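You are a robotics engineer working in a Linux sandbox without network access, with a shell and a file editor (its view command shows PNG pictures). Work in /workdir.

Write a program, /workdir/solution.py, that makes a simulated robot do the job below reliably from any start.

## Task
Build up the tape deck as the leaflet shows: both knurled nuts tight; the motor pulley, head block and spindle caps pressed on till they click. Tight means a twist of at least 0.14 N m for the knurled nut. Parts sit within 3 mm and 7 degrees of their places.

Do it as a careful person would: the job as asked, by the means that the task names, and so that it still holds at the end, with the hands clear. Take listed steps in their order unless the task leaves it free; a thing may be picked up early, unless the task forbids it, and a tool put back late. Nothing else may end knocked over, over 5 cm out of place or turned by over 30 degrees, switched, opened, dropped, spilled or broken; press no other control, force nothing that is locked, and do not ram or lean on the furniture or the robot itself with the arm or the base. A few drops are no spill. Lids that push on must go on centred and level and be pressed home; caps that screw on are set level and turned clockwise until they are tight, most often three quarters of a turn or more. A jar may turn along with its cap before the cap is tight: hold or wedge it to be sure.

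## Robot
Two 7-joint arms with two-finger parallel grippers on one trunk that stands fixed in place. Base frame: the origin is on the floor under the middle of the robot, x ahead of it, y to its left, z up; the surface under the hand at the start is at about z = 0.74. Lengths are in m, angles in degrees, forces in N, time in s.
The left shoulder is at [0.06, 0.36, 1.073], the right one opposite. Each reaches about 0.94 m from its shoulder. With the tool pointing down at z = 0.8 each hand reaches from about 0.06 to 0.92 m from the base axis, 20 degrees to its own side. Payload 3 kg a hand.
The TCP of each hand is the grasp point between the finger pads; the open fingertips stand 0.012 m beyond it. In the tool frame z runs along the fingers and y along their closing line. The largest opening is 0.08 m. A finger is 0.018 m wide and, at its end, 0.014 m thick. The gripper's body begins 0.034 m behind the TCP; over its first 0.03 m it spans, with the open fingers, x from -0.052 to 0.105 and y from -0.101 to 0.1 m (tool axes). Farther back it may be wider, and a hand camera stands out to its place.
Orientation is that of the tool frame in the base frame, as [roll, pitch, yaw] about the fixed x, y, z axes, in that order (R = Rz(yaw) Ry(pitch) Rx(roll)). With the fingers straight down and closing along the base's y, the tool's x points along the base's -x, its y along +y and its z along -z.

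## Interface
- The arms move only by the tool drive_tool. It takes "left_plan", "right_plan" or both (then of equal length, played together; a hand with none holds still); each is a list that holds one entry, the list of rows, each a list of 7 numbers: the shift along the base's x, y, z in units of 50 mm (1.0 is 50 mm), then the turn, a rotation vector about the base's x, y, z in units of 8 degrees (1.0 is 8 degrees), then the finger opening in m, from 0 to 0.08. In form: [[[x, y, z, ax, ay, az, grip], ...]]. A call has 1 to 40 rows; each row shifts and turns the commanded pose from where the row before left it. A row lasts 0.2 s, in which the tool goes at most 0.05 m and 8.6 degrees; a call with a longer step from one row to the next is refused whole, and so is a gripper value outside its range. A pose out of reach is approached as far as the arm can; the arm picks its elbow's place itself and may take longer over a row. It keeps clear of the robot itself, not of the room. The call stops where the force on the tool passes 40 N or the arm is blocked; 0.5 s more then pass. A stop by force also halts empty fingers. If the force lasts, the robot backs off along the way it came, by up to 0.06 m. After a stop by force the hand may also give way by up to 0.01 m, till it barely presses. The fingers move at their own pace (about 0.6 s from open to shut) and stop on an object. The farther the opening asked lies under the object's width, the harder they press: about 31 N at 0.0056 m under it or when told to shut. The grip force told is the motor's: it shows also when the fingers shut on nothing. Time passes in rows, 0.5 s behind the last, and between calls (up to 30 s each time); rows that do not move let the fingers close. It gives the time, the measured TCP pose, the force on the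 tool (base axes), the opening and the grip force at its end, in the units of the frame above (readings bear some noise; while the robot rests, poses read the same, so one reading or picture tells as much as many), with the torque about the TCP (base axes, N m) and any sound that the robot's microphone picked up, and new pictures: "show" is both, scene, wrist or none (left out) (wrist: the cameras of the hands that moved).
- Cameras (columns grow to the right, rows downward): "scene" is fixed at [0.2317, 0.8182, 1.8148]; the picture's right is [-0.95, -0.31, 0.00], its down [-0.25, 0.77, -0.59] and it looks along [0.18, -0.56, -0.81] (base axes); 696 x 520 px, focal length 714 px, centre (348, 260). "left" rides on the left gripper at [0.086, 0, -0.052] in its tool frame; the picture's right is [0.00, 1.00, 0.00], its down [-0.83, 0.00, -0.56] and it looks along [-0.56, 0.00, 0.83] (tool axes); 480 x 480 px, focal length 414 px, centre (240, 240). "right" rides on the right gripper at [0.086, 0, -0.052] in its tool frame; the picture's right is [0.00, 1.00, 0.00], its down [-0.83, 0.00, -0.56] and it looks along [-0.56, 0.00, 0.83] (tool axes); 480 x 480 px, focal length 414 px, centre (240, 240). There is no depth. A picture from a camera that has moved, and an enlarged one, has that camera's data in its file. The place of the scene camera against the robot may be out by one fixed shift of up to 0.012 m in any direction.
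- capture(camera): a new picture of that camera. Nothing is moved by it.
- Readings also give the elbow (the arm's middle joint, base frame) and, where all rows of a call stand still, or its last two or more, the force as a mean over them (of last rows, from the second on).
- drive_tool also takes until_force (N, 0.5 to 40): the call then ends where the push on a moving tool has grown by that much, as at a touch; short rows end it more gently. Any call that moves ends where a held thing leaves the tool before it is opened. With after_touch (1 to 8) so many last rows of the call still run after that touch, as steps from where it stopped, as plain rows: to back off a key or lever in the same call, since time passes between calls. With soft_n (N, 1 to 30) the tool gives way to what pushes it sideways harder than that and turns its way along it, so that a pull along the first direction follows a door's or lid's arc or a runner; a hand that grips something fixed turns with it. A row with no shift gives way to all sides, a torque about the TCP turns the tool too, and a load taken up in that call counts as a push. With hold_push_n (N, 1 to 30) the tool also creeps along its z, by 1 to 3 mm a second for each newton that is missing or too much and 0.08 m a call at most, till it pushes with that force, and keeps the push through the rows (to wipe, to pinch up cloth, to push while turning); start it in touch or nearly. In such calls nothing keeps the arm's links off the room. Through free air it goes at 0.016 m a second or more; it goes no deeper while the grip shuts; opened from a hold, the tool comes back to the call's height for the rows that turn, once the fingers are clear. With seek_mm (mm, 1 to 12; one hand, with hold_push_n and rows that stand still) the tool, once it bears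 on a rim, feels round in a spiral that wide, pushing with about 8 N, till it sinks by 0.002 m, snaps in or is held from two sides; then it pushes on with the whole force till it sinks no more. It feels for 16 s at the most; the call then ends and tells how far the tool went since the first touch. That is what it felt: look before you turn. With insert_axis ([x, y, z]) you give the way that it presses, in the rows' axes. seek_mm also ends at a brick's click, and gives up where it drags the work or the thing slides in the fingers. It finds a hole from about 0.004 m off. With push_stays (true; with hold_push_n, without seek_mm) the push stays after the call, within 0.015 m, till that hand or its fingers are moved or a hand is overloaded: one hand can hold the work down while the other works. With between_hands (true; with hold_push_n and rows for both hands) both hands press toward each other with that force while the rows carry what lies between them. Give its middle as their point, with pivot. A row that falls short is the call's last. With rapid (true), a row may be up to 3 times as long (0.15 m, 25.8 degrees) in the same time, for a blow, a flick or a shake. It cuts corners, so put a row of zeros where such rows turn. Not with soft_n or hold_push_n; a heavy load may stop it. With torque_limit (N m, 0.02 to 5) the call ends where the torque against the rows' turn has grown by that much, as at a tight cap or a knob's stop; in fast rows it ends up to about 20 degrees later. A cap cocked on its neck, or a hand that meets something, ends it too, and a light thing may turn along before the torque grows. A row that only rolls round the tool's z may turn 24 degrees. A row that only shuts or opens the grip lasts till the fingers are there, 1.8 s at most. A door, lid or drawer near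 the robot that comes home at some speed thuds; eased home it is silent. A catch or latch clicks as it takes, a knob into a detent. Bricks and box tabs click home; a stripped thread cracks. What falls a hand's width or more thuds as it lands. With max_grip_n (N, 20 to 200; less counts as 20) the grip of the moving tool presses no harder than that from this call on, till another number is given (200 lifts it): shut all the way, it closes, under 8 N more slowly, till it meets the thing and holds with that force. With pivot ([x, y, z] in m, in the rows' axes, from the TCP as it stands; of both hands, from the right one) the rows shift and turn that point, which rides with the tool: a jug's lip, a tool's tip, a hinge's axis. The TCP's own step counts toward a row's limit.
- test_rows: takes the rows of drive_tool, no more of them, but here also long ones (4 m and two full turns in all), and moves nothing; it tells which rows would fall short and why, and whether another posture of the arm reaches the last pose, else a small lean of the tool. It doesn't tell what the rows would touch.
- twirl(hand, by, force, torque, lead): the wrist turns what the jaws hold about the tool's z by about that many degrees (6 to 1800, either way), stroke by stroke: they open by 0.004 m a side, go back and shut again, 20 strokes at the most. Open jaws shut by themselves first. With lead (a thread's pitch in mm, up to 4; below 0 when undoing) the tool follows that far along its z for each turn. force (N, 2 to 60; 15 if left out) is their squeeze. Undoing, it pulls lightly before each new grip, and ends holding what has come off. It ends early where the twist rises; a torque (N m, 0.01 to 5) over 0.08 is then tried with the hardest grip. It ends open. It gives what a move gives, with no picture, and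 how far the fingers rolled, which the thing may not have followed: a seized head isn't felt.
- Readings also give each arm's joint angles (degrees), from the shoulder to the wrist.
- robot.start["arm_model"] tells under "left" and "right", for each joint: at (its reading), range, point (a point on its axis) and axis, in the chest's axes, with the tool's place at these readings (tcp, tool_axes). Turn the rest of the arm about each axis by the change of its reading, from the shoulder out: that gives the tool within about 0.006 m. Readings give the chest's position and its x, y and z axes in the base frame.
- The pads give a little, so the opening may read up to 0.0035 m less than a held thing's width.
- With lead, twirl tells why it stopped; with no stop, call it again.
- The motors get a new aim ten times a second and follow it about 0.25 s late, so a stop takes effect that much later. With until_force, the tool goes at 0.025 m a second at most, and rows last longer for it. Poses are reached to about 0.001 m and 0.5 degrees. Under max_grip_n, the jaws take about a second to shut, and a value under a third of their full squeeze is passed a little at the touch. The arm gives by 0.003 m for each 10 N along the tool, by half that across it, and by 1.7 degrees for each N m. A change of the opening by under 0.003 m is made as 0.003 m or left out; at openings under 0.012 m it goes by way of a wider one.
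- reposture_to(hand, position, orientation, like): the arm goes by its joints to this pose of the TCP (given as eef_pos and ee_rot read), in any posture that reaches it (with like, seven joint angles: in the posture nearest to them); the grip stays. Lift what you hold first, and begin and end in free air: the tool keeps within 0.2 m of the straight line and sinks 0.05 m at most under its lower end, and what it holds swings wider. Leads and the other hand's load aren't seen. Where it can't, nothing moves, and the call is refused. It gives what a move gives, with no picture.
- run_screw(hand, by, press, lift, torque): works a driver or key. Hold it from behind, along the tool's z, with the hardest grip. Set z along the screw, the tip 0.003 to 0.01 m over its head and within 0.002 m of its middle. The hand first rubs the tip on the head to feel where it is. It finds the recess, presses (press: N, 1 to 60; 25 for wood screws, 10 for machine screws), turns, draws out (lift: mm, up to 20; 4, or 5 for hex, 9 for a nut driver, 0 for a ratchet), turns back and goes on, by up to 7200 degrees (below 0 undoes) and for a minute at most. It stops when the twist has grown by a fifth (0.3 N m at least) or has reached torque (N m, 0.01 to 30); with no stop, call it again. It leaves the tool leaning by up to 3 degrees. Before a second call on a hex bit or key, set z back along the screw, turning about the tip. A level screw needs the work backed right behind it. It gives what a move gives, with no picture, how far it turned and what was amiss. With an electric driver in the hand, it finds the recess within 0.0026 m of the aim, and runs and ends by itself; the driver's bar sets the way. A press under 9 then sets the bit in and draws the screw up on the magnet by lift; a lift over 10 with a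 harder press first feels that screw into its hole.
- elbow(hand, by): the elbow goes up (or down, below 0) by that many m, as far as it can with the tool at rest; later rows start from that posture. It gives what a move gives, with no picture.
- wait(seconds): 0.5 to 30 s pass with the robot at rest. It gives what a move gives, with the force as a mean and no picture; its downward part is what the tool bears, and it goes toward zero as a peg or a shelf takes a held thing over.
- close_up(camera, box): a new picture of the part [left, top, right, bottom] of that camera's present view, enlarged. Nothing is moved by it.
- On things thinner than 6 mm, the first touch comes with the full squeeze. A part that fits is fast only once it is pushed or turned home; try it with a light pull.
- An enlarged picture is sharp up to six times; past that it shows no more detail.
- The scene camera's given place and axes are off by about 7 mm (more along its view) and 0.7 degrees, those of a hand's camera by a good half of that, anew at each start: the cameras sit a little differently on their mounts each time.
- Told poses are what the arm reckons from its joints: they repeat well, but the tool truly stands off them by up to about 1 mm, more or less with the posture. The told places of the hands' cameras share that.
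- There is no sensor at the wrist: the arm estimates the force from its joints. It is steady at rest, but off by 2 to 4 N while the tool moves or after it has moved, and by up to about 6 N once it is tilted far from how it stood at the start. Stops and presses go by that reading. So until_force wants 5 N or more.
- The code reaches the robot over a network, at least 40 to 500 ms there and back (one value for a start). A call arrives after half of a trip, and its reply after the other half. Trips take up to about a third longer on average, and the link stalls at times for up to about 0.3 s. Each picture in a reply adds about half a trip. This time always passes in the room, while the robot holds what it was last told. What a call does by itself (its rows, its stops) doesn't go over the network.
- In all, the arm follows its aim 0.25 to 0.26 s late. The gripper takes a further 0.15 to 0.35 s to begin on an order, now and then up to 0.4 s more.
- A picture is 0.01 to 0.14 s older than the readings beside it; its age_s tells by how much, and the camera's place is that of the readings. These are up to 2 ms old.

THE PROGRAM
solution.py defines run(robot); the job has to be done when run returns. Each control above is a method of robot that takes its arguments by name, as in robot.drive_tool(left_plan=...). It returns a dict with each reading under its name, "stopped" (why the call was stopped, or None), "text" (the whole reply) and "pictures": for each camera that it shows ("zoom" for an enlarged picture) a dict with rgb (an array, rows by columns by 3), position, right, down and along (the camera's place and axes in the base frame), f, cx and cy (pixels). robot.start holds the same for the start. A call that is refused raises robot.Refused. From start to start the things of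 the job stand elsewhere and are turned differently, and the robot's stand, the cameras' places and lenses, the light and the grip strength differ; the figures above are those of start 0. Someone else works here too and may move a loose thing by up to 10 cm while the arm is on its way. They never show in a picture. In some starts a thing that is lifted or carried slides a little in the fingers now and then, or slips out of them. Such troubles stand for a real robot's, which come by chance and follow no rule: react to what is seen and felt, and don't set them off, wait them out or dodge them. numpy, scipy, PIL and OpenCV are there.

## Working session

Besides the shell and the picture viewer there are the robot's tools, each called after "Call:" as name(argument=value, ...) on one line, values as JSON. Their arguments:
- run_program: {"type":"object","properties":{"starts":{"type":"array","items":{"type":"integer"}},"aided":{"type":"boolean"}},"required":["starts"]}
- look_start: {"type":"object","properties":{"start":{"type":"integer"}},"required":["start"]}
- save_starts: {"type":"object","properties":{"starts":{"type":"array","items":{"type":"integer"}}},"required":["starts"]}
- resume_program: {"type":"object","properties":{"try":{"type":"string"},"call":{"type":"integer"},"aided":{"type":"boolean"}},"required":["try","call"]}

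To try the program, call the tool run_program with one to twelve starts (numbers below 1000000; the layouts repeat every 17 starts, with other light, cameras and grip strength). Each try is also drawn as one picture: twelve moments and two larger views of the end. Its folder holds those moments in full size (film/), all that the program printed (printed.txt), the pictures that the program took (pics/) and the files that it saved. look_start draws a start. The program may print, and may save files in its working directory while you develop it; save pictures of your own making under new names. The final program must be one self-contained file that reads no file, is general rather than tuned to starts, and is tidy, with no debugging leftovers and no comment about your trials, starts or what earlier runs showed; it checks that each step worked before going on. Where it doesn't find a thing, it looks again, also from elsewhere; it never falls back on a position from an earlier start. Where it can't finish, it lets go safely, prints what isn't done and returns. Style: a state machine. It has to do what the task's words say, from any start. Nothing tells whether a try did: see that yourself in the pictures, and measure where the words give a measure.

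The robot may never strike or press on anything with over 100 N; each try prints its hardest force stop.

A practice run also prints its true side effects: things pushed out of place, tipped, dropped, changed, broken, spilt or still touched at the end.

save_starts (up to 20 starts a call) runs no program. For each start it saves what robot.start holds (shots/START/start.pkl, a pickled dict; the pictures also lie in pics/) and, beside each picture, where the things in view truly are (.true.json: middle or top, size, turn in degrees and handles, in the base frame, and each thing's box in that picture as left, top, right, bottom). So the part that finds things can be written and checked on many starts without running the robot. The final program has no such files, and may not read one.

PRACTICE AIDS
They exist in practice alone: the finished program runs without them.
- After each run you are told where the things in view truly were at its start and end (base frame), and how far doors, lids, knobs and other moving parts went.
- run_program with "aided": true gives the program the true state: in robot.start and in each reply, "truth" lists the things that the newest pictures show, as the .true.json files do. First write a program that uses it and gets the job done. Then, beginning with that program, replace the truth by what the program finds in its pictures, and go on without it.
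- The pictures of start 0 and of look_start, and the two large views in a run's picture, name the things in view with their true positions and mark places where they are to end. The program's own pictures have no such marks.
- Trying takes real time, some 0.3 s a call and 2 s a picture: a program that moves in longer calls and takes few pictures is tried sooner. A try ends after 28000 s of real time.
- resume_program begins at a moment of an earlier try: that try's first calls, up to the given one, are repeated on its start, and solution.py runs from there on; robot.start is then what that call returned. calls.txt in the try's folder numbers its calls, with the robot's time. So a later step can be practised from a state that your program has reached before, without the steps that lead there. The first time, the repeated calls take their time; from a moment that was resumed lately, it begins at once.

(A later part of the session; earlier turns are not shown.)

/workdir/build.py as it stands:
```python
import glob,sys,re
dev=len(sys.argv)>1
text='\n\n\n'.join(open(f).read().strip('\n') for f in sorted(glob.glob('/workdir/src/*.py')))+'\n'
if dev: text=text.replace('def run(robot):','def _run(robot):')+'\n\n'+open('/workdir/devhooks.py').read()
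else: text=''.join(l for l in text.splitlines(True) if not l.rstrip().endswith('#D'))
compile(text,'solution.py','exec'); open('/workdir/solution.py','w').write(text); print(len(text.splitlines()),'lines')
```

```bash
cd /workdir; python build.py dev; cat t26.py | head -80
```

```text
2426 lines
from dev import *
class R: pass
def setup(L):
    b=pickle.load(open(f'data/bench{L}.pkl','rb')); B=Bench(); B.deck=b['deck']; B.leaflet=b['leaflet']; B.boards=list(zip(BOARDS,b['boards']))
    K={k.name:k for k in (*SMALL_KINDS,PLATE)}
    B.loose=[Sighting(K[n],p,spare=s) for n,p,s in b['loose']]
    r=R(); r.start=pickle.load(open(f'shots/{L}/start.pkl','rb')); return B,[Arm(r,h) for h in HANDS]
def snap(p):
    if tilt_of(facing(p.kind,p.pose,Z))<7*DEG: p.pose=facing(p.kind,p.pose,Z); p.pose=frame(turn_between(p.pose[:3,2],Z)@p.pose[:3,:3],p.pose[:3,3])
def ground(B,p):
    low=apply(p.pose,p.kind.points)[:,2].min()
    g=min(B.grounds(p.middle,p.kind.radius),key=lambda g:abs(g-low))
    if abs(g-low)<4*MM: p.pose=shifted(p.pose,(g-low)*Z)
def lean(t): return int(round(np.arcsin(t[2,0])/DEG))
if __name__=='__main__':
  for L in map(int,sys.argv[1:]):
    B,arms=setup(L); out=[]; t0=time.time()
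    for seat in SEATS:
        part=[p for p in B.loose if p.kind is seat.kind and not p.spare][0]; txt=seat.kind.name[:3]
        for k in range(5):
            snap(part); ground(B,part); P=Planner(B,arms,part,seat,[])
            try: g=P.pick()
            except Setback as e: txt+='!!!NOPICK'; break
            held=g.held; f=P.fit(g)
            lee=B.space(without=part,near=part.middle).best_openings([g.tool],g.width,[(g.opening-g.width)/2])[1][0]
            if f:
                l2=P.seat_space.best_openings([f.tool],f.width,[(f.opening-f.width)/2])[1][0]
                txt+=' %s%s/%.0f/%.0f'%(g.arm.hand[0].upper(),'' if abs(lean(g.tool))<3 else lean(g.tool),lee*1e3,l2*1e3)+('w%d'%(g.width*1e3) if g.width!=part.kind.grips[0].width else ''); break
            r=P.rest(g); new=r.tool@held; t=part.kind.tilt(new[2,2])
            txt+=' [%d %s%d/%.0f>%d t%d]'%(part.tilt/DEG,g.arm.hand[0].upper(),lean(g.tool),lee*1e3,lean(r.tool),t/DEG)+'%s'%('' if (d:=apply(new,part.kind.points)[:,2].min()-P.space.height(apply(new,part.kind.middle)))<5e-4 else 'd%.0f'%(d*1e3))
            ax=new[:3,2]; goal=Z if t<part.kind.topple else (unit(ax*(1,1,0)) if t<125*DEG else -Z)
            Rn=turn_between(ax,goal)@new[:3,:3]; low=apply(new,part.kind.points)[:,2].min(); mid=apply(new,part.kind.middle)
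            part.pose=frame(Rn,mid-Rn@part.kind.middle); part.pose[2,3]+=low-apply(part.pose,part.kind.points)[:,2].min()
        B.loose.remove(part); B.assembly=B.assembly.joined(seat.kind.shape,seat.place); out.append(txt)
    print(L,', '.join(out),'t%d'%(time.time()-t0),flush=True)
```

Call:
run_program(starts=[74,78,70,73,77,83,84,69,80,71])

```text
start 74: the program ran to its end; ended at 598 s after 505 calls; force stops 0; side effects: none; picture: runs/026_start74/film.png
truly, at the start (base frame, m): tape deck middle [0.511, 0.041, 0.785], turned -97.0 degrees; brass flywheel middle [0.41, -0.148, 0.773], turned -179.0 degrees; idler wheel middle [0.474, -0.262, 0.76], turned 22.0 degrees; reel table middle [0.384, -0.299, 0.763], turned 111.0 degrees; guide roller middle [0.628, -0.197, 0.759], turned 35.0 degrees; reel table middle [0.564, -0.152, 0.763], turned -117.0 degrees; guide roller middle [0.473, -0.203, 0.759], turned -172.0 degrees; head plate middle [0.476, 0.327, 0.775], turned 0.0 degrees; pinch roller middle [0.564, 0.23, 0.759], turned -122.0 degrees; motor pulley middle [0.508, -0.314, 0.748], turned -91.0 degrees; spindle cap middle [0.626, -0.145, 0.758], turned 98.0 degrees; spindle cap middle [0.608, -0.294, 0.758], turned 12.0 degrees; head block middle [0.616, 0.262, 0.76], turned -64.0 degrees; knurled nut middle [0.486, 0.223, 0.757], turned 21.0 degrees; knurled nut middle [0.433, 0.222, 0.757], turned -155.0 degrees; deck parts board middle [0.476, 0.292, 0.751], turned -90.0 degrees
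truly, at the end (base frame, m): tape deck middle [0.511, 0.041, 0.785], turned -97.0 degrees; brass flywheel middle [0.469, 0.024, 0.801], turned -136.0 degrees; idler wheel middle [0.514, 0.019, 0.79], turned 35.0 degrees; reel table middle [0.384, -0.299, 0.763], turned 111.0 degrees; guide roller middle [0.628, -0.197, 0.759], turned 35.0 degrees; reel table middle [0.564, -0.152, 0.763], turned -117.0 degrees; guide roller middle [0.473, -0.203, 0.759], turned -172.0 degrees; head plate middle [0.396, 0.072, 0.753], turned -102.0 degrees; pinch roller middle [0.564, 0.23, 0.759], turned -122.0 degrees; motor pulley middle [0.541, 0.016, 0.791], turned -92.0 degrees; spindle cap middle [0.626, -0.145, 0.758], turned 98.0 degrees; spindle cap middle [0.608, -0.294, 0.758], turned 12.0 degrees; head block middle [0.616, 0.262, 0.76], turned -64.0 degrees; knurled nut middle [0.486, 0.223, 0.757], turned 21.0 degrees; knurled nut middle [0.433, 0.222, 0.757], turned -155.0 degrees; putty tin middle [0.57, -0.475, 0.757], turned -100.0 degrees
pick: the part has slipped out of the fingers
fit: the part has slipped out of the fingers
pick: no hand can take the head plate where it lies
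pick: no hand can take the head plate where it lies
pick: no hand can take the head plate where it lies
pick: no hand can take the head plate where it lies
pick: no hand can take the head plate where it lies
pick: no hand can take the head plate where it lies
pick: no hand can take the head plate where it lies
pick: no hand can take the head plate where it lies
pick: no hand can take the head plate where it lies
pick: no hand can take the head plate where it lies
pick: no hand can take the head plate where it lies
pick: no hand can take the head plate where it lies
pick: no hand can take the head plate where it lies
pick: no hand can take the head plate where it lies
Not done: head plate, knurled nut, knurled nut, pinch roller, head block, guide roller, guide roller, reel table, reel table, spindle cap, spindle cap

start 78: the program ran to its end; ended at 1379 s after 749 calls; force stops 0; side effects: none; picture: runs/026_start78/film.png
truly, at the start (base frame, m): tape deck middle [0.45, -0.013, 0.785], turned 35.0 degrees; brass flywheel middle [0.324, -0.211, 0.773], turned -119.0 degrees; idler wheel middle [0.278, -0.296, 0.757], turned -173.0 degrees; reel table middle [0.42, -0.228, 0.763], turned -90.0 degrees; guide roller middle [0.381, -0.292, 0.759], turned -148.0 degrees; reel table middle [0.396, -0.361, 0.762], turned -53.0 degrees; guide roller middle [0.515, -0.243, 0.759], turned -179.0 degrees; head plate middle [0.44, 0.265, 0.775], turned 0.0 degrees; pinch roller middle [0.385, 0.207, 0.759], turned -10.0 degrees; motor pulley middle [0.559, -0.158, 0.748], turned 128.0 degrees; spindle cap middle [0.303, -0.398, 0.747], turned 80.0 degrees; spindle cap middle [0.608, -0.35, 0.747], turned 82.0 degrees; head block middle [0.575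, 0.23, 0.76], turned 64.0 degrees; knurled nut middle [0.435, 0.202, 0.757], turned -134.0 degrees; knurled nut middle [0.389, 0.167, 0.757], turned -169.0 degrees; deck parts board middle [0.44, 0.23, 0.751], turned -90.0 degrees
truly, at the end (base frame, m): tape deck middle [0.449, -0.013, 0.785], turned 35.0 degrees; brass flywheel middle [0.49, -0.033, 0.801], turned -64.0 degrees; idler wheel middle [0.463, 0.005, 0.79], turned -81.0 degrees; reel table middle [0.35, -0.018, 0.807], turned -95.0 degrees; guide roller middle [0.359, -0.08, 0.812], turned -174.0 degrees; reel table middle [0.488, 0.078, 0.807], turned 78.0 degrees; guide roller middle [0.544, 0.049, 0.812], turned 117.0 degrees; head plate middle [0.476, -0.052, 0.811], turned 35.0 degrees; pinch roller middle [0.499, -0.046, 0.812], turned 35.0 degrees; motor pulley middle [0.449, 0.027, 0.791], turned 83.0 degrees; spindle cap middle [0.351, -0.018, 0.828], turned -77.0 degrees; spindle cap middle [0.488, 0.078, 0.828], turned 159.0 degrees; head block middle [0.445, -0.063, 0.814], turned 35.0 degrees; knurled nut middle [0.547, -0.003, 0.81], turned -137.0 degrees; knurled nut middle [0.406, -0.101, 0.81], turned 80.0 degrees; putty tin middle [0.52, -0.525, 0.757], turned -100.0 degrees
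set_down: the left arm finds no way
set_down: the left arm finds no way
The tape deck is built up.

start 70: the program ran to its end; ended at 1493 s after 663 calls; force stops 0; side effects: none; picture: runs/026_start70/film.png
truly, at the start (base frame, m): tape deck middle [0.563, 0.129, 0.785], turned 94.0 degrees; brass flywheel middle [0.489, -0.057, 0.773], turned -29.0 degrees; idler wheel middle [0.519, -0.129, 0.76], turned 98.0 degrees; reel table middle [0.62, -0.078, 0.763], turned -90.0 degrees; guide roller middle [0.617, -0.183, 0.759], turned -157.0 degrees; reel table middle [0.714, -0.114, 0.763], turned 4.0 degrees; guide roller middle [0.727, -0.201, 0.759], turned -4.0 degrees; head plate middle [0.64, 0.415, 0.775], turned 0.0 degrees; pinch roller middle [0.516, 0.357, 0.759], turned -48.0 degrees; motor pulley middle [0.75, -0.054, 0.758], turned 14.0 degrees; spindle cap middle [0.653, -0.193, 0.758], turned -135.0 degrees; spindle cap middle [0.544, -0.203, 0.758], turned 39.0 degrees; head block middle [0.693, 0.302, 0.76], turned 78.0 degrees; knurled nut middle [0.828, 0.424, 0.747], turned -146.0 degrees; knurled nut middle [0.456, 0.309, 0.747], turned -152.0 degrees; wheel board middle [0.64, -0.12, 0.748], turned -90.0 degrees
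truly, at the end (base frame, m): tape deck middle [0.562, 0.129, 0.785], turned 94.0 degrees; brass flywheel middle [0.601, 0.153, 0.801], turned 54.0 degrees; idler wheel middle [0.555, 0.15, 0.79], turned 119.0 degrees; reel table middle [0.515, 0.042, 0.807], turned -166.0 degrees; guide roller middle [0.572, 0.016, 0.812], turned 82.0 degrees; reel table middle [0.505, 0.21, 0.807], turned 95.0 degrees; guide roller middle [0.558, 0.242, 0.812], turned -60.0 degrees; head plate middle [0.61, 0.133, 0.811], turned 94.0 degrees; pinch roller middle [0.617, 0.155, 0.812], turned -13.0 degrees; motor pulley middle [0.528, 0.149, 0.791], turned -127.0 degrees; spindle cap middle [0.505, 0.209, 0.828], turned -139.0 degrees; spindle cap middle [0.515, 0.042, 0.828], turned -94.0 degrees; head block middle [0.603, 0.1, 0.814], turned 94.0 degrees; knurled nut middle [0.615, 0.046, 0.81], turned -173.0 degrees
The tape deck is built up.

start 73: the program ran to its end; ended at 1330 s after 742 calls; force stops 0; side effects: none; picture: runs/026_start73/film.png
truly, at the start (base frame, m): tape deck middle [0.575, 0.081, 0.785], turned 153.0 degrees; brass flywheel middle [0.438, -0.115, 0.773], turned 4.0 degrees; idler wheel middle [0.441, -0.176, 0.76], turned -95.0 degrees; reel table middle [0.526, -0.129, 0.763], turned -108.0 degrees; guide roller middle [0.548, -0.198, 0.759], turned -76.0 degrees; reel table middle [0.564, -0.251, 0.763], turned -85.0 degrees; guide roller middle [0.728, -0.103, 0.759], turned 3.0 degrees; head plate middle [0.565, 0.381, 0.775], turned 0.0 degrees; pinch roller middle [0.579, 0.328, 0.759], turned 155.0 degrees; motor pulley middle [0.685, -0.181, 0.758], turned 76.0 degrees; spindle cap middle [0.616, -0.181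, 0.758], turned 131.0 degrees; spindle cap middle [0.579, -0.197, 0.758], turned 77.0 degrees; head block middle [0.708, 0.371, 0.76], turned 177.0 degrees; knurled nut middle [0.495, 0.264, 0.757], turned 119.0 degrees; knurled nut middle [0.691, 0.291, 0.757], turned -67.0 degrees; wheel board middle [0.59, -0.17, 0.748], turned -90.0 degrees
truly, at the end (base frame, m): tape deck middle [0.575, 0.081, 0.785], turned 153.0 degrees; brass flywheel middle [0.574, 0.127, 0.801], turned 78.0 degrees; idler wheel middle [0.553, 0.085, 0.79], turned 67.0 degrees; reel table middle [0.625, -0.004, 0.807], turned -146.0 degrees; guide roller middle [0.476, 0.136, 0.812], turned 8.0 degrees; reel table middle [0.477, 0.073, 0.807], turned -56.0 degrees; guide roller middle [0.677, 0.032, 0.812], turned 77.0 degrees; head plate middle [0.598, 0.124, 0.811], turned 153.0 degrees; pinch roller middle [0.582, 0.141, 0.812], turned 138.0 degrees; motor pulley middle [0.541, 0.062, 0.791], turned -118.0 degrees; spindle cap middle [0.626, -0.004, 0.828], turned 131.0 degrees; spindle cap middle [0.476, 0.073, 0.828], turned 138.0 degrees; head block middle [0.622, 0.101, 0.814], turned 152.0 degrees; knurled nut middle [0.52, 0.163, 0.81], turned 178.0 degrees; knurled nut middle [0.673, 0.084, 0.81], turned -74.0 degrees
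fit: the part has slipped out of the fingers
pick: the part has slipped out of the fingers
The tape deck is built up.

start 77: the program ran to its end; ended at 1463 s after 902 calls; force stops 0; side effects: none; picture: runs/026_start77/film.png
truly, at the start (base frame, m): tape deck middle [0.61, 0.18, 0.785], turned -90.0 degrees; brass flywheel middle [0.437, -0.046, 0.773], turned -143.0 degrees; idler wheel middle [0.45, -0.146, 0.76], turned -68.0 degrees; reel table middle [0.572, -0.153, 0.763], turned -175.0 degrees; guide roller middle [0.732, -0.081, 0.759], turned -63.0 degrees; reel table middle [0.685, 0.006, 0.763], turned -115.0 degrees; guide roller middle [0.605, -0.082, 0.759], turned -137.0 degrees; head plate middle [0.59, 0.465, 0.775], turned 0.0 degrees; pinch roller middle [0.65, 0.534, 0.75], turned 4.0 degrees; motor pulley middle [0.511, -0.06, 0.758], turned 139.0 degrees; spindle cap middle [0.793, -0.146, 0.747], turned -71.0 degrees; spindle cap middle [0.508, -0.124, 0.758], turned 32.0 degrees; head block middle [0.52, 0.323, 0.751], turned 3.0 degrees; knurled nut middle [0.439, 0.381, 0.757], turned -87.0 degrees; knurled nut middle [0.525, 0.416, 0.757], turned 126.0 degrees; deck parts board middle [0.59, 0.43, 0.751], turned -90.0 degrees
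truly, at the end (base frame, m): tape deck middle [0.609, 0.18, 0.785], turned -90.0 degrees; brass flywheel middle [0.569, 0.158, 0.801], turned -103.0 degrees; idler wheel middle [0.616, 0.158, 0.79], turned 154.0 degrees; reel table middle [0.661, 0.096, 0.807], turned -151.0 degrees; guide roller middle [0.607, 0.067, 0.812], turned -23.0 degrees; reel table middle [0.661, 0.264, 0.807], turned -102.0 degrees; guide roller middle [0.606, 0.292, 0.812], turned -148.0 degrees; head plate middle [0.562, 0.18, 0.811], turned -90.0 degrees; pinch roller middle [0.554, 0.158, 0.812], turned 40.0 degrees; motor pulley middle [0.642, 0.158, 0.791], turned -178.0 degrees; spindle cap middle [0.661, 0.096, 0.828], turned 42.0 degrees; spindle cap middle [0.661, 0.264, 0.828], turned 23.0 degrees; head block middle [0.571, 0.212, 0.814], turned -90.0 degrees; knurled nut middle [0.561, 0.094, 0.81], turned 177.0 degrees; knurled nut middle [0.561, 0.266, 0.81], turned -154.0 degrees
pick: the knurled nut has moved
inspect: the knurled nut is not where it was seen
fit: the part has slipped out of the fingers
The tape deck is built up.

start 83: the program ran to its end; ended at 1301 s after 676 calls; force stops 0; side effects: none; picture: runs/026_start83/film.png
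truly, at the start (base frame, m): tape deck middle [0.589, 0.05, 0.785], turned 9.0 degrees; brass flywheel middle [0.493, -0.141, 0.773], turned 28.0 degrees; idler wheel middle [0.485, -0.212, 0.76], turned -75.0 degrees; reel table middle [0.573, -0.182, 0.763], turned -89.0 degrees; guide roller middle [0.728, -0.139, 0.759], turned 111.0 degrees; reel table middle [0.645, -0.155, 0.763], turned 88.0 degrees; guide roller middle [0.459, -0.308, 0.759], turned 14.0 degrees; head plate middle [0.597, 0.312, 0.775], turned 2.0 degrees; pinch roller middle [0.709, 0.177, 0.75], turned -2.0 degrees; motor pulley middle [0.628, -0.275, 0.758], turned -106.0 degrees; spindle cap middle [0.549, -0.269, 0.758], turned -89.0 degrees; spindle cap middle [0.546, -0.306, 0.758], turned -66.0 degrees; head block middle [0.632, 0.194, 0.76], turned -112.0 degrees; knurled nut middle [0.579, 0.193, 0.757], turned -63.0 degrees; knurled nut middle [0.466, 0.253, 0.757], turned -161.0 degrees; deck parts board middle [0.598, 0.277, 0.751], turned -88.0 degrees
truly, at the end (base frame, m): tape deck middle [0.588, 0.049, 0.785], turned 9.0 degrees; brass flywheel middle [0.616, 0.013, 0.801], turned 108.0 degrees; idler wheel middle [0.609, 0.059, 0.79], turned -106.0 degrees; reel table middle [0.497, 0.087, 0.807], turned -90.0 degrees; guide roller middle [0.477, 0.028, 0.812], turned -161.0 degrees; reel table middle [0.663, 0.114, 0.807], turned 157.0 degrees; guide roller middle [0.7, 0.064, 0.812], turned -117.0 degrees; head plate middle [0.596, 0.002, 0.811], turned 9.0 degrees; pinch roller middle [0.619, -0.002, 0.812], turned 96.0 degrees; motor pulley middle [0.605, 0.085, 0.791], turned -171.0 degrees; spindle cap middle [0.497, 0.087, 0.828], turned -90.0 degrees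; spindle cap middle [0.663, 0.114, 0.828], turned -59.0 degrees; head block middle [0.563, 0.006, 0.814], turned 9.0 degrees; knurled nut middle [0.511, -0.012, 0.81], turned -72.0 degrees; knurled nut middle [0.68, 0.015, 0.81], turned -126.0 degrees
set_down: the part has slipped out of the fingers
The tape deck is built up.

start 84: the program ran to its end; ended at 1493 s after 896 calls; force stops 0; side effects: none; picture: runs/026_start84/film.png
truly, at the start (base frame, m): tape deck middle [0.466, -0.032, 0.785], turned -91.0 degrees; brass flywheel middle [0.3, -0.228, 0.773], turned -120.0 degrees; idler wheel middle [0.323, -0.362, 0.758], turned -154.0 degrees; reel table middle [0.463, -0.258, 0.763], turned 175.0 degrees; guide roller middle [0.559, -0.293, 0.759], turned 98.0 degrees; reel table middle [0.4, -0.361, 0.761], turned -177.0 degrees; guide roller middle [0.261, -0.301, 0.747], turned -99.0 degrees; head plate middle [0.43, 0.266, 0.775], turned 5.0 degrees; pinch roller middle [0.291, 0.218, 0.759], turned -79.0 degrees; motor pulley middle [0.56, -0.226, 0.758], turned 101.0 degrees; spindle cap middle [0.465, -0.348, 0.758], turned 19.0 degrees; spindle cap middle [0.637, -0.312, 0.747], turned -87.0 degrees; head block middle [0.47, 0.141, 0.758], turned -52.0 degrees; knurled nut middle [0.349, 0.204, 0.757], turned 125.0 degrees; knurled nut middle [0.56, 0.262, 0.757], turned -39.0 degrees; wheel board middle [0.44, -0.27, 0.748], turned -90.0 degrees
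truly, at the end (base frame, m): tape deck middle [0.465, -0.032, 0.785], turned -91.0 degrees; brass flywheel middle [0.425, -0.053, 0.801], turned 178.0 degrees; idler wheel middle [0.471, -0.054, 0.79], turned -148.0 degrees; reel table middle [0.519, 0.051, 0.807], turned 176.0 degrees; guide roller middle [0.465, 0.081, 0.812], turned 92.0 degrees; reel table middle [0.516, -0.117, 0.807], turned -58.0 degrees; guide roller middle [0.46, -0.145, 0.812], turned -154.0 degrees; head plate middle [0.417, -0.031, 0.811], turned -91.0 degrees; pinch roller middle [0.408, -0.052, 0.812], turned -131.0 degrees; motor pulley middle [0.497, -0.055, 0.791], turned -40.0 degrees; spindle cap middle [0.516, -0.117, 0.828], turned 76.0 degrees; spindle cap middle [0.519, 0.051, 0.828], turned 93.0 degrees; head block middle [0.427, 0.001, 0.814], turned -91.0 degrees; knurled nut middle [0.419, 0.055, 0.81], turned 57.0 degrees; knurled nut middle [0.416, -0.117, 0.81], turned -85.0 degrees; putty tin middle [0.52, -0.525, 0.757], turned -100.0 degrees
survey: the head plate is not in sight
choose: no guide roller is in sight
The tape deck is built up.

start 69: the program ran to its end; ended at 1450 s after 714 calls; force stops 0; side effects: none; picture: runs/026_start69/film.png
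truly, at the start (base frame, m): tape deck middle [0.48, 0.136, 0.785], turned 176.0 degrees; brass flywheel middle [0.351, -0.039, 0.773], turned 63.0 degrees; idler wheel middle [0.373, -0.133, 0.76], turned -140.0 degrees; reel table middle [0.475, -0.061, 0.763], turned -89.0 degrees; guide roller middle [0.63, -0.151, 0.759], turned 71.0 degrees; reel table middle [0.611, -0.034, 0.763], turned -172.0 degrees; guide roller middle [0.653, -0.204, 0.747], turned -171.0 degrees; head plate middle [0.49, 0.415, 0.775], turned 0.0 degrees; pinch roller middle [0.626, 0.347, 0.759], turned 70.0 degrees; motor pulley middle [0.457, -0.117, 0.758], turned 96.0 degrees; spindle cap middle [0.491, -0.134, 0.758], turned -94.0 degrees; spindle cap middle [0.538, -0.137, 0.758], turned -117.0 degrees; head block middle [0.643, 0.287, 0.758], turned -96.0 degrees; knurled nut middle [0.37, 0.321, 0.757], turned 75.0 degrees; knurled nut middle [0.322, 0.387, 0.749], turned -94.0 degrees; wheel board middle [0.495, -0.103, 0.748], turned -89.0 degrees
truly, at the end (base frame, m): tape deck middle [0.48, 0.136, 0.785], turned 176.0 degrees; brass flywheel middle [0.46, 0.177, 0.801], turned 131.0 degrees; idler wheel middle [0.457, 0.131, 0.79], turned -162.0 degrees; reel table middle [0.392, 0.09, 0.807], turned -82.0 degrees; guide roller middle [0.593, 0.131, 0.812], turned 39.0 degrees; reel table middle [0.559, 0.078, 0.807], turned -96.0 degrees; guide roller middle [0.367, 0.147, 0.812], turned -92.0 degrees; head plate middle [0.483, 0.184, 0.811], turned 176.0 degrees; pinch roller middle [0.462, 0.193, 0.812], turned -65.0 degrees; motor pulley middle [0.455, 0.105, 0.791], turned -117.0 degrees; spindle cap middle [0.392, 0.089, 0.828], turned -29.0 degrees;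 spindle cap middle [0.56, 0.078, 0.828], turned -90.0 degrees; head block middle [0.514, 0.172, 0.814], turned 176.0 degrees; knurled nut middle [0.569, 0.178, 0.81], turned 35.0 degrees; knurled nut middle [0.397, 0.189, 0.81], turned -121.0 degrees
The tape deck is built up.

start 80: the program ran to its end; ended at 1551 s after 845 calls; force stops 0; side effects: none; picture: runs/026_start80/film.png
truly, at the start (base frame, m): tape deck middle [0.642, 0.14, 0.785], turned -12.0 degrees; brass flywheel middle [0.479, -0.035, 0.771], turned -130.0 degrees; idler wheel middle [0.785, -0.202, 0.757], turned 31.0 degrees; reel table middle [0.647, -0.074, 0.763], turned 147.0 degrees; guide roller middle [0.523, -0.096, 0.759], turned 110.0 degrees; reel table middle [0.724, -0.068, 0.763], turned 4.0 degrees; guide roller middle [0.682, -0.165, 0.759], turned -92.0 degrees; head plate middle [0.64, 0.415, 0.775], turned 0.0 degrees; pinch roller middle [0.765, 0.322, 0.759], turned 2.0 degrees; motor pulley middle [0.556, -0.186, 0.758], turned 160.0 degrees; spindle cap middle [0.641, -0.243, 0.747], turned -83.0 degrees; spindle cap middle [0.591, -0.237, 0.747], turned -175.0 degrees; head block middle [0.516, 0.286, 0.757], turned 89.0 degrees; knurled nut middle [0.612, 0.298, 0.757], turned -167.0 degrees; knurled nut middle [0.708, 0.493, 0.749], turned -3.0 degrees; wheel board middle [0.643, -0.108, 0.748], turned -90.0 degrees
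truly, at the end (base frame, m): tape deck middle [0.642, 0.139, 0.785], turned -12.0 degrees; brass flywheel middle [0.655, 0.096, 0.801], turned 24.0 degrees; idler wheel middle [0.665, 0.141, 0.79], turned 140.0 degrees; reel table middle [0.57, 0.208, 0.807], turned 174.0 degrees; guide roller middle [0.531, 0.161, 0.812], turned 116.0 degrees; reel table middle [0.735, 0.172, 0.807], turned -61.0 degrees; guide roller middle [0.751, 0.112, 0.812], turned 54.0 degrees; head plate middle [0.632, 0.093, 0.811], turned -12.0 degrees; pinch roller middle [0.652, 0.081, 0.812], turned -61.0 degrees; motor pulley middle [0.67, 0.166, 0.791], turned -6.0 degrees; spindle cap middle [0.735, 0.172, 0.828], turned -24.0 degrees; spindle cap middle [0.571, 0.208, 0.828], turned -179.0 degrees; head block middle [0.603, 0.109, 0.814], turned -12.0 degrees; knurled nut middle [0.547, 0.111, 0.81], turned -178.0 degrees; knurled nut middle [0.715, 0.074, 0.81], turned 85.0 degrees
pick: the idler wheel has moved
inspect: the idler wheel is not where it was seen
The tape deck is built up.

start 71: the program ran to its end; ended at 1321 s after 766 calls; force stops 0; side effects: none; picture: runs/026_start71/film.png
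truly, at the start (base frame, m): tape deck middle [0.632, -0.015, 0.785], turned -24.0 degrees; brass flywheel middle [0.51, -0.247, 0.773], turned 39.0 degrees; idler wheel middle [0.539, -0.317, 0.76], turned -92.0 degrees; reel table middle [0.6, -0.198, 0.763], turned -92.0 degrees; guide roller middle [0.705, -0.17, 0.747], turned 89.0 degrees; reel table middle [0.717, -0.236, 0.763], turned -92.0 degrees; guide roller middle [0.765, -0.29, 0.759], turned -83.0 degrees; head plate middle [0.632, 0.261, 0.775], turned -4.0 degrees; pinch roller middle [0.727, 0.205, 0.759], turned -151.0 degrees; motor pulley middle [0.699, -0.292, 0.758], turned 163.0 degrees; spindle cap middle [0.72, -0.426, 0.747], turned 119.0 degrees; spindle cap middle [0.62, -0.335, 0.758], turned -137.0 degrees; head block middle [0.521, 0.125, 0.751], turned -155.0 degrees; knurled nut middle [0.666, 0.155, 0.757], turned -44.0 degrees; deck parts board middle [0.63, 0.226, 0.751], turned -94.0 degrees; wheel board middle [0.65, -0.276, 0.748], turned -92.0 degrees
truly, at the end (base frame, m): tape deck middle [0.631, -0.015, 0.785], turned -24.0 degrees; brass flywheel middle [0.635, -0.061, 0.801], turned -22.0 degrees; idler wheel middle [0.654, -0.018, 0.79], turned -126.0 degrees; reel table middle [0.576, 0.066, 0.807], turned -96.0 degrees; guide roller middle [0.528, 0.028, 0.812], turned -154.0 degrees; reel table middle [0.729, -0.002, 0.807], turned 144.0 degrees; guide roller middle [0.733, -0.064, 0.812], turned -113.0 degrees; head plate middle [0.611, -0.059, 0.811], turned -25.0 degrees; pinch roller middle [0.628, -0.076, 0.812], turned -151.0 degrees; motor pulley middle [0.665, 0.005, 0.791], turned -56.0 degrees; spindle cap middle [0.729, -0.002, 0.828], turned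 115.0 degrees; spindle cap middle [0.576, 0.066, 0.828], turned -81.0 degrees; head block middle [0.586, -0.037, 0.814], turned -24.0 degrees; knurled nut middle [0.69, -0.094, 0.81], turned 127.0 degrees; knurled nut middle [0.533, -0.024, 0.81], turned -44.0 degrees
pick: the pinch roller has moved
inspect: the pinch roller is not where it was seen
The tape deck is built up.
```

```bash
cd /workdir; python u5.py 026 | cut -c1-220 | uniq | head -70; grep -v "^    " runs/026_start74/log.txt | sed -n '/CHOOSE.*head plate/,$p' | cut -c1-260 | head -70
```

```text
026_start69 t=1439 call 712 cpu 158 {'SURVEY': 1, 'PICK': 19, 'SET_DOWN': 5, 'FIT': 19, 'PUSH': 0, 'TIGHTEN': 2, 'REVIEW': 1} clicks 4 The tape deck is built up.
026_start70 t=1479 call 660 cpu 139 {'SURVEY': 1, 'PICK': 18, 'SET_DOWN': 4, 'FIT': 18, 'PUSH': 0, 'TIGHTEN': 2, 'REVIEW': 1} clicks 4 The tape deck is built up.
026_start71 t=1312 call 764 cpu 205 {'SURVEY': 2, 'PICK': 20, 'SET_DOWN': 5, 'FIT': 19, 'PUSH': 0, 'TIGHTEN': 2, 'REVIEW': 1} clicks 4 The tape deck is built up.
      PICK t=742 pinch roller   hover 0.07923 0.1041 [ 1.091 -1.032 -0.021]
      PICK t=742 pinch roller TROUBLE the pinch roller has moved
      INSPECT t=749 pinch roller TROUBLE the pinch roller is not where it was seen
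026_start73 t=1318 call 739 cpu 199 {'SURVEY': 3, 'PICK': 17, 'SET_DOWN': 1, 'FIT': 16, 'PUSH': 0, 'TIGHTEN': 2, 'REVIEW': 1} clicks 4 The tape deck is built up.
      FIT t=279 idler wheel   reply right stopped in row 9 (right hand): the held thing left the tool; the commanded pose is now the measured one thud [481.02  -78.968 870.121] 0
      FIT t=279 idler wheel TROUBLE the part has slipped out of the fingers
      PICK t=1091 reel table TROUBLE the part has slipped out of the fingers
026_start74 t=590 call 503 cpu 162 {'SURVEY': 3, 'PICK': 21, 'SET_DOWN': 2, 'FIT': 6, 'PUSH': 0, 'TIGHTEN': 0, 'REVIEW': 0} clicks 1 Not done: head plate, knurled nut, knurled nut, pinch roller, head blo
      PICK t=274 idler wheel TROUBLE the part has slipped out of the fingers
      FIT t=420 head plate TROUBLE the part has slipped out of the fingers
      PICK t=502 head plate TROUBLE no hand can take the head plate where it lies
      PICK t=509 head plate TROUBLE no hand can take the head plate where it lies
      PICK t=516 head plate TROUBLE no hand can take the head plate where it lies
      PICK t=522 head plate TROUBLE no hand can take the head plate where it lies
      PICK t=529 head plate TROUBLE no hand can take the head plate where it lies
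      PICK t=536 head plate TROUBLE no hand can take the head plate where it lies
      PICK t=543 head plate TROUBLE no hand can take the head plate where it lies
      PICK t=549 head plate TROUBLE no hand can take the head plate where it lies
      PICK t=556 head plate TROUBLE no hand can take the head plate where it lies
      PICK t=563 head plate TROUBLE no hand can take the head plate where it lies
      PICK t=570 head plate TROUBLE no hand can take the head plate where it lies
      PICK t=576 head plate TROUBLE no hand can take the head plate where it lies
      PICK t=583 head plate TROUBLE no hand can take the head plate where it lies
      PICK t=590 head plate TROUBLE no hand can take the head plate where it lies
026_start77 t=1455 call 900 cpu 212 {'SURVEY': 3, 'PICK': 21, 'SET_DOWN': 5, 'FIT': 20, 'PUSH': 0, 'TIGHTEN': 2, 'REVIEW': 1} clicks 4 The tape deck is built up.
      PICK t=558 knurled nut   hover 0.3098 0.601 [-0.633 -0.622 -0.01 ]
      PICK t=558 knurled nut TROUBLE the knurled nut has moved
      INSPECT t=567 knurled nut TROUBLE the knurled nut is not where it was seen
      FIT t=1070 guide roller TROUBLE the part has slipped out of the fingers
026_start78 t=1368 call 746 cpu 148 {'SURVEY': 1, 'PICK': 18, 'SET_DOWN': 6, 'FIT': 20, 'PUSH': 0, 'TIGHTEN': 2, 'REVIEW': 1} clicks 4 The tape deck is built up.
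      SET_DOWN t=269 idler wheel TROUBLE the left arm finds no way
      SET_DOWN t=274 idler wheel TROUBLE the left arm finds no way
026_start80 t=1540 call 842 cpu 223 {'SURVEY': 2, 'PICK': 20, 'SET_DOWN': 5, 'FIT': 19, 'PUSH': 0, 'TIGHTEN': 2, 'REVIEW': 1} clicks 4 The tape deck is built up.
      PICK t=265 idler wheel   hover 0.1743 0.9584 [ 3.196 -1.981 -0.132]
      PICK t=265 idler wheel TROUBLE the idler wheel has moved
      INSPECT t=276 idler wheel TROUBLE the idler wheel is not where it was seen
026_start83 t=1288 call 673 cpu 148 {'SURVEY': 2, 'PICK': 16, 'SET_DOWN': 2, 'FIT': 16, 'PUSH': 0, 'TIGHTEN': 2, 'REVIEW': 1} clicks 4 The tape deck is built up.
      SET_DOWN t=825 pinch roller TROUBLE the part has slipped out of the fingers
026_start84 t=1483 call 893 cpu 187 {'SURVEY': 3, 'PICK': 20, 'SET_DOWN': 6, 'FIT': 20, 'PUSH': 0, 'TIGHTEN': 2, 'REVIEW': 1} clicks 4 The tape deck is built up.
      SURVEY t=0 motor pulley TROUBLE the head plate is not in sight
      CHOOSE t=1096 guide roller TROUBLE no guide roller is in sight
CHOOSE t=392 head plate right [ 26  26  13 118 -10  35  28]
INSPECT t=392 head plate right [ 26  26  13 118 -10  35  28]
  straighten [-10. -33. -20. 138. -11.  74. -24.] [-35. -31.   0. 139.   0.  72. -35.] sweep [1.459 0.89  4.593] True
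  straightened 1.5 [-34. -30.  -0. 138.  -0.  72. -34.] [-0.923 -0.954 -0.161  1.739  6.983  1.739]
  straighten [-23.  -3.  28. 153.   3.  30.  -2.] [  0.  -3.   4. 153.   0.  30.  -0.] sweep [0.946 1.908 1.   ] True
  straightened 1.5 [-11.  -3.  16. 153.   2.  30.  -1.] [-0.277 -0.592  0.125 -0.136 -1.74   2.61 ]
  closer 2 ((0.8781 0.974)) ((head p 0 474) (head p 0 363))
  fine [476.567 327.046 764.991] [-0.001 -0.001  1.   ] low 21.86
PICK t=407 head plate left [ -6  -2  11 152   1  29 -91]
  grasp left lean -0.0008292 yaw 0.3396 w 0.044 0.058 held [ 2. -0. 12.] v 4.538
  hover 0.8723 0.9778 [ 0.129 -0.037  0.324]
  bottom 0.8662 0.9391 [-0.029 -0.127  0.013]
  grasped 0.0431 36.1
FIT t=420 head plate left [  0  11   3 152  -3  16   6]
  reply left stopped in row 19 (left hand): the held thing left the tool; the commanded pose is now the measured one None [465.34   51.803 871.333] 0.0081
TROUBLE the part has slipped out of the fingers
RECOVER t=424 head plate left [ 13  14  22 135 -11  32 -49]
SURVEY t=425 head plate left [ 13  14  22 135 -10  32 -49]
  straighten [-16. -32. -16. 138.  -9.  73. -27.] [-39. -31.   4. 139.   2.  72. -36.] sweep [1.343 1.084 4.271] True
  straightened 1.4 [-37. -31.   2. 138.   1.  72. -36.] [-0.087  0.45  -0.009 -3.477  5.245 -5.227]
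  straighten [-21.  -7.  24. 123.   4.  98.   1.] [  4.  -7.  -1. 123.   2.  98.   3.] sweep [0.058 2.009 1.444] True
  straightened 1.6 [  1.  -7.   3. 123.   2.  97.   3.] [-0.142  0.846  0.14  -1.449 -3.491  0.973]
calibrated 0.7382 [0.511 0.041 0.74 ] ()
  stock ((head plate [0.397 0.072 0.742] 0 418 False) (reel table [ 0.385 -0.299  0.766] 0 377 False) (reel table [ 0.565 -0.152  0.765] 0 376 False) (guide roller [ 0.474 -0.203  0.761] 0 199 False) (guide roller [ 0.629 -0.198  0.761] 0 191 False) (head bloc
CHOOSE t=456 head plate right [ 16   3  10 111  14  95  25]
INSPECT t=456 head plate right [ 16   3  10 111  14  95  25]
  straighten [ -7. -34. -23. 138. -13.  74. -23.] [-35. -31.   0. 139.   0.  72. -35.] sweep [2.238 1.129 5.887] True
  straightened 1.6 [-34. -31.  -0. 139.  -0.  72. -35.] [ 0.659 -0.734 -0.087 -0.005  1.745  5.236]
  straighten [-20.   6.  59. 148. -10.  29.  38.] [ 36.   3.   4. 148.  -0.  29.  30.] sweep [2.525 2.293 6.109] True
  straightened 2.4 [ 36.   3.   5. 149.  -1.  29.  31.] [-0.525  0.763 -0.109  3.432 -0.636  3.26 ]
  closer 2 ((0.8744 0.9781)) ((head p 0 473) (head p 0 375))
  fine [396.184  72.352 742.804] [0.002 0.001 1.   ] low -0.2915
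PICK t=502 head plate left [ 31   3   9 148  -1  28 -58]
TROUBLE no hand can take the head plate where it lies
RECOVER t=502 head plate left [ 31   3   9 148  -1  28 -58]
INSPECT t=504 head plate left [ 31   3   9 148  -1  28 -58]
  closer 2 ((0.8759 0.9704)) ((head p 0 435) (head p 0 318))
  fine [396.182  72.728 742.586] [-0.003  0.004  1.   ] low -0.7229
PICK t=509 head plate left [  27    2   13  148   -2   28 -148]
TROUBLE no hand can take the head plate where it lies
RECOVER t=509 head plate left [  27    2   13  148   -2   28 -148]
INSPECT t=511 head plate left [  27    2   13  148   -2   28 -148]
  closer 2 ((0.8747 0.9684)) ((head p 0 432) (head p 0 311))
  fine [396.404  72.725 742.535] [-0.002  0.004  1.   ] low -0.7734
PICK t=516 head plate left [ 29   2  11 148   0  28 -59]
TROUBLE no hand can take the head plate where it lies
RECOVER t=516 head plate left [ 29   2  11 148   0  28 -59]
INSPECT t=517 head plate left [ 29   2  11 148   0  28 -59]
  closer 2 ((0.8741 0.9688)) ((head p 0 434) (head p 0 318))
  fine [396.002  72.795 742.387] [-0.003  0.004  1.   ] low -0.9471
PICK t=522 head plate left [  25    2   15  148   -1   28 -148]
TROUBLE no hand can take the head plate where it lies
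RECOVER t=522 head plate left [  25    2   15  148   -1   28 -148]
INSPECT t=524 head plate left [  25    2   15  148   -1   28 -148]
  closer 2 ((0.8708 0.9682)) ((head p 0 430) (head p 0 311))
  fine [396.239  72.615 742.478] [-0.002  0.004  1.   ] low -0.8286
PICK t=529 head plate left [ 27   2  12 148   0  28 -59]
TROUBLE no hand can take the head plate where it lies
RECOVER t=529 head plate left [ 27   2  12 148   0  28 -59]
INSPECT t=531 head plate left [ 27   2  12 148   0  28 -59]
  closer 2 ((0.8725 0.9681)) ((head p 0 431) (head p 0 312))
  fine [396.163  72.648 742.529] [-0.003  0.004  1.   ] low -0.7913
PICK t=536 head plate left [  23    2   16  148   -2   28 -148]
TROUBLE no hand can take the head plate where it lies
RECOVER t=536 head plate left [  23    2   16  148   -2   28 -148]
INSPECT t=538 head plate left [  23    2   16  148   -2   28 -148]
  closer 2 ((0.8713 0.9685)) ((head p 0 432) (head p 0 312))
  fine [395.999  72.626 742.541] [-0.003  0.004  1.   ] low -0.7565
PICK t=543 head plate left [ 26   2  14 148  -1  28 -59]
TROUBLE no hand can take the head plate where it lies
```

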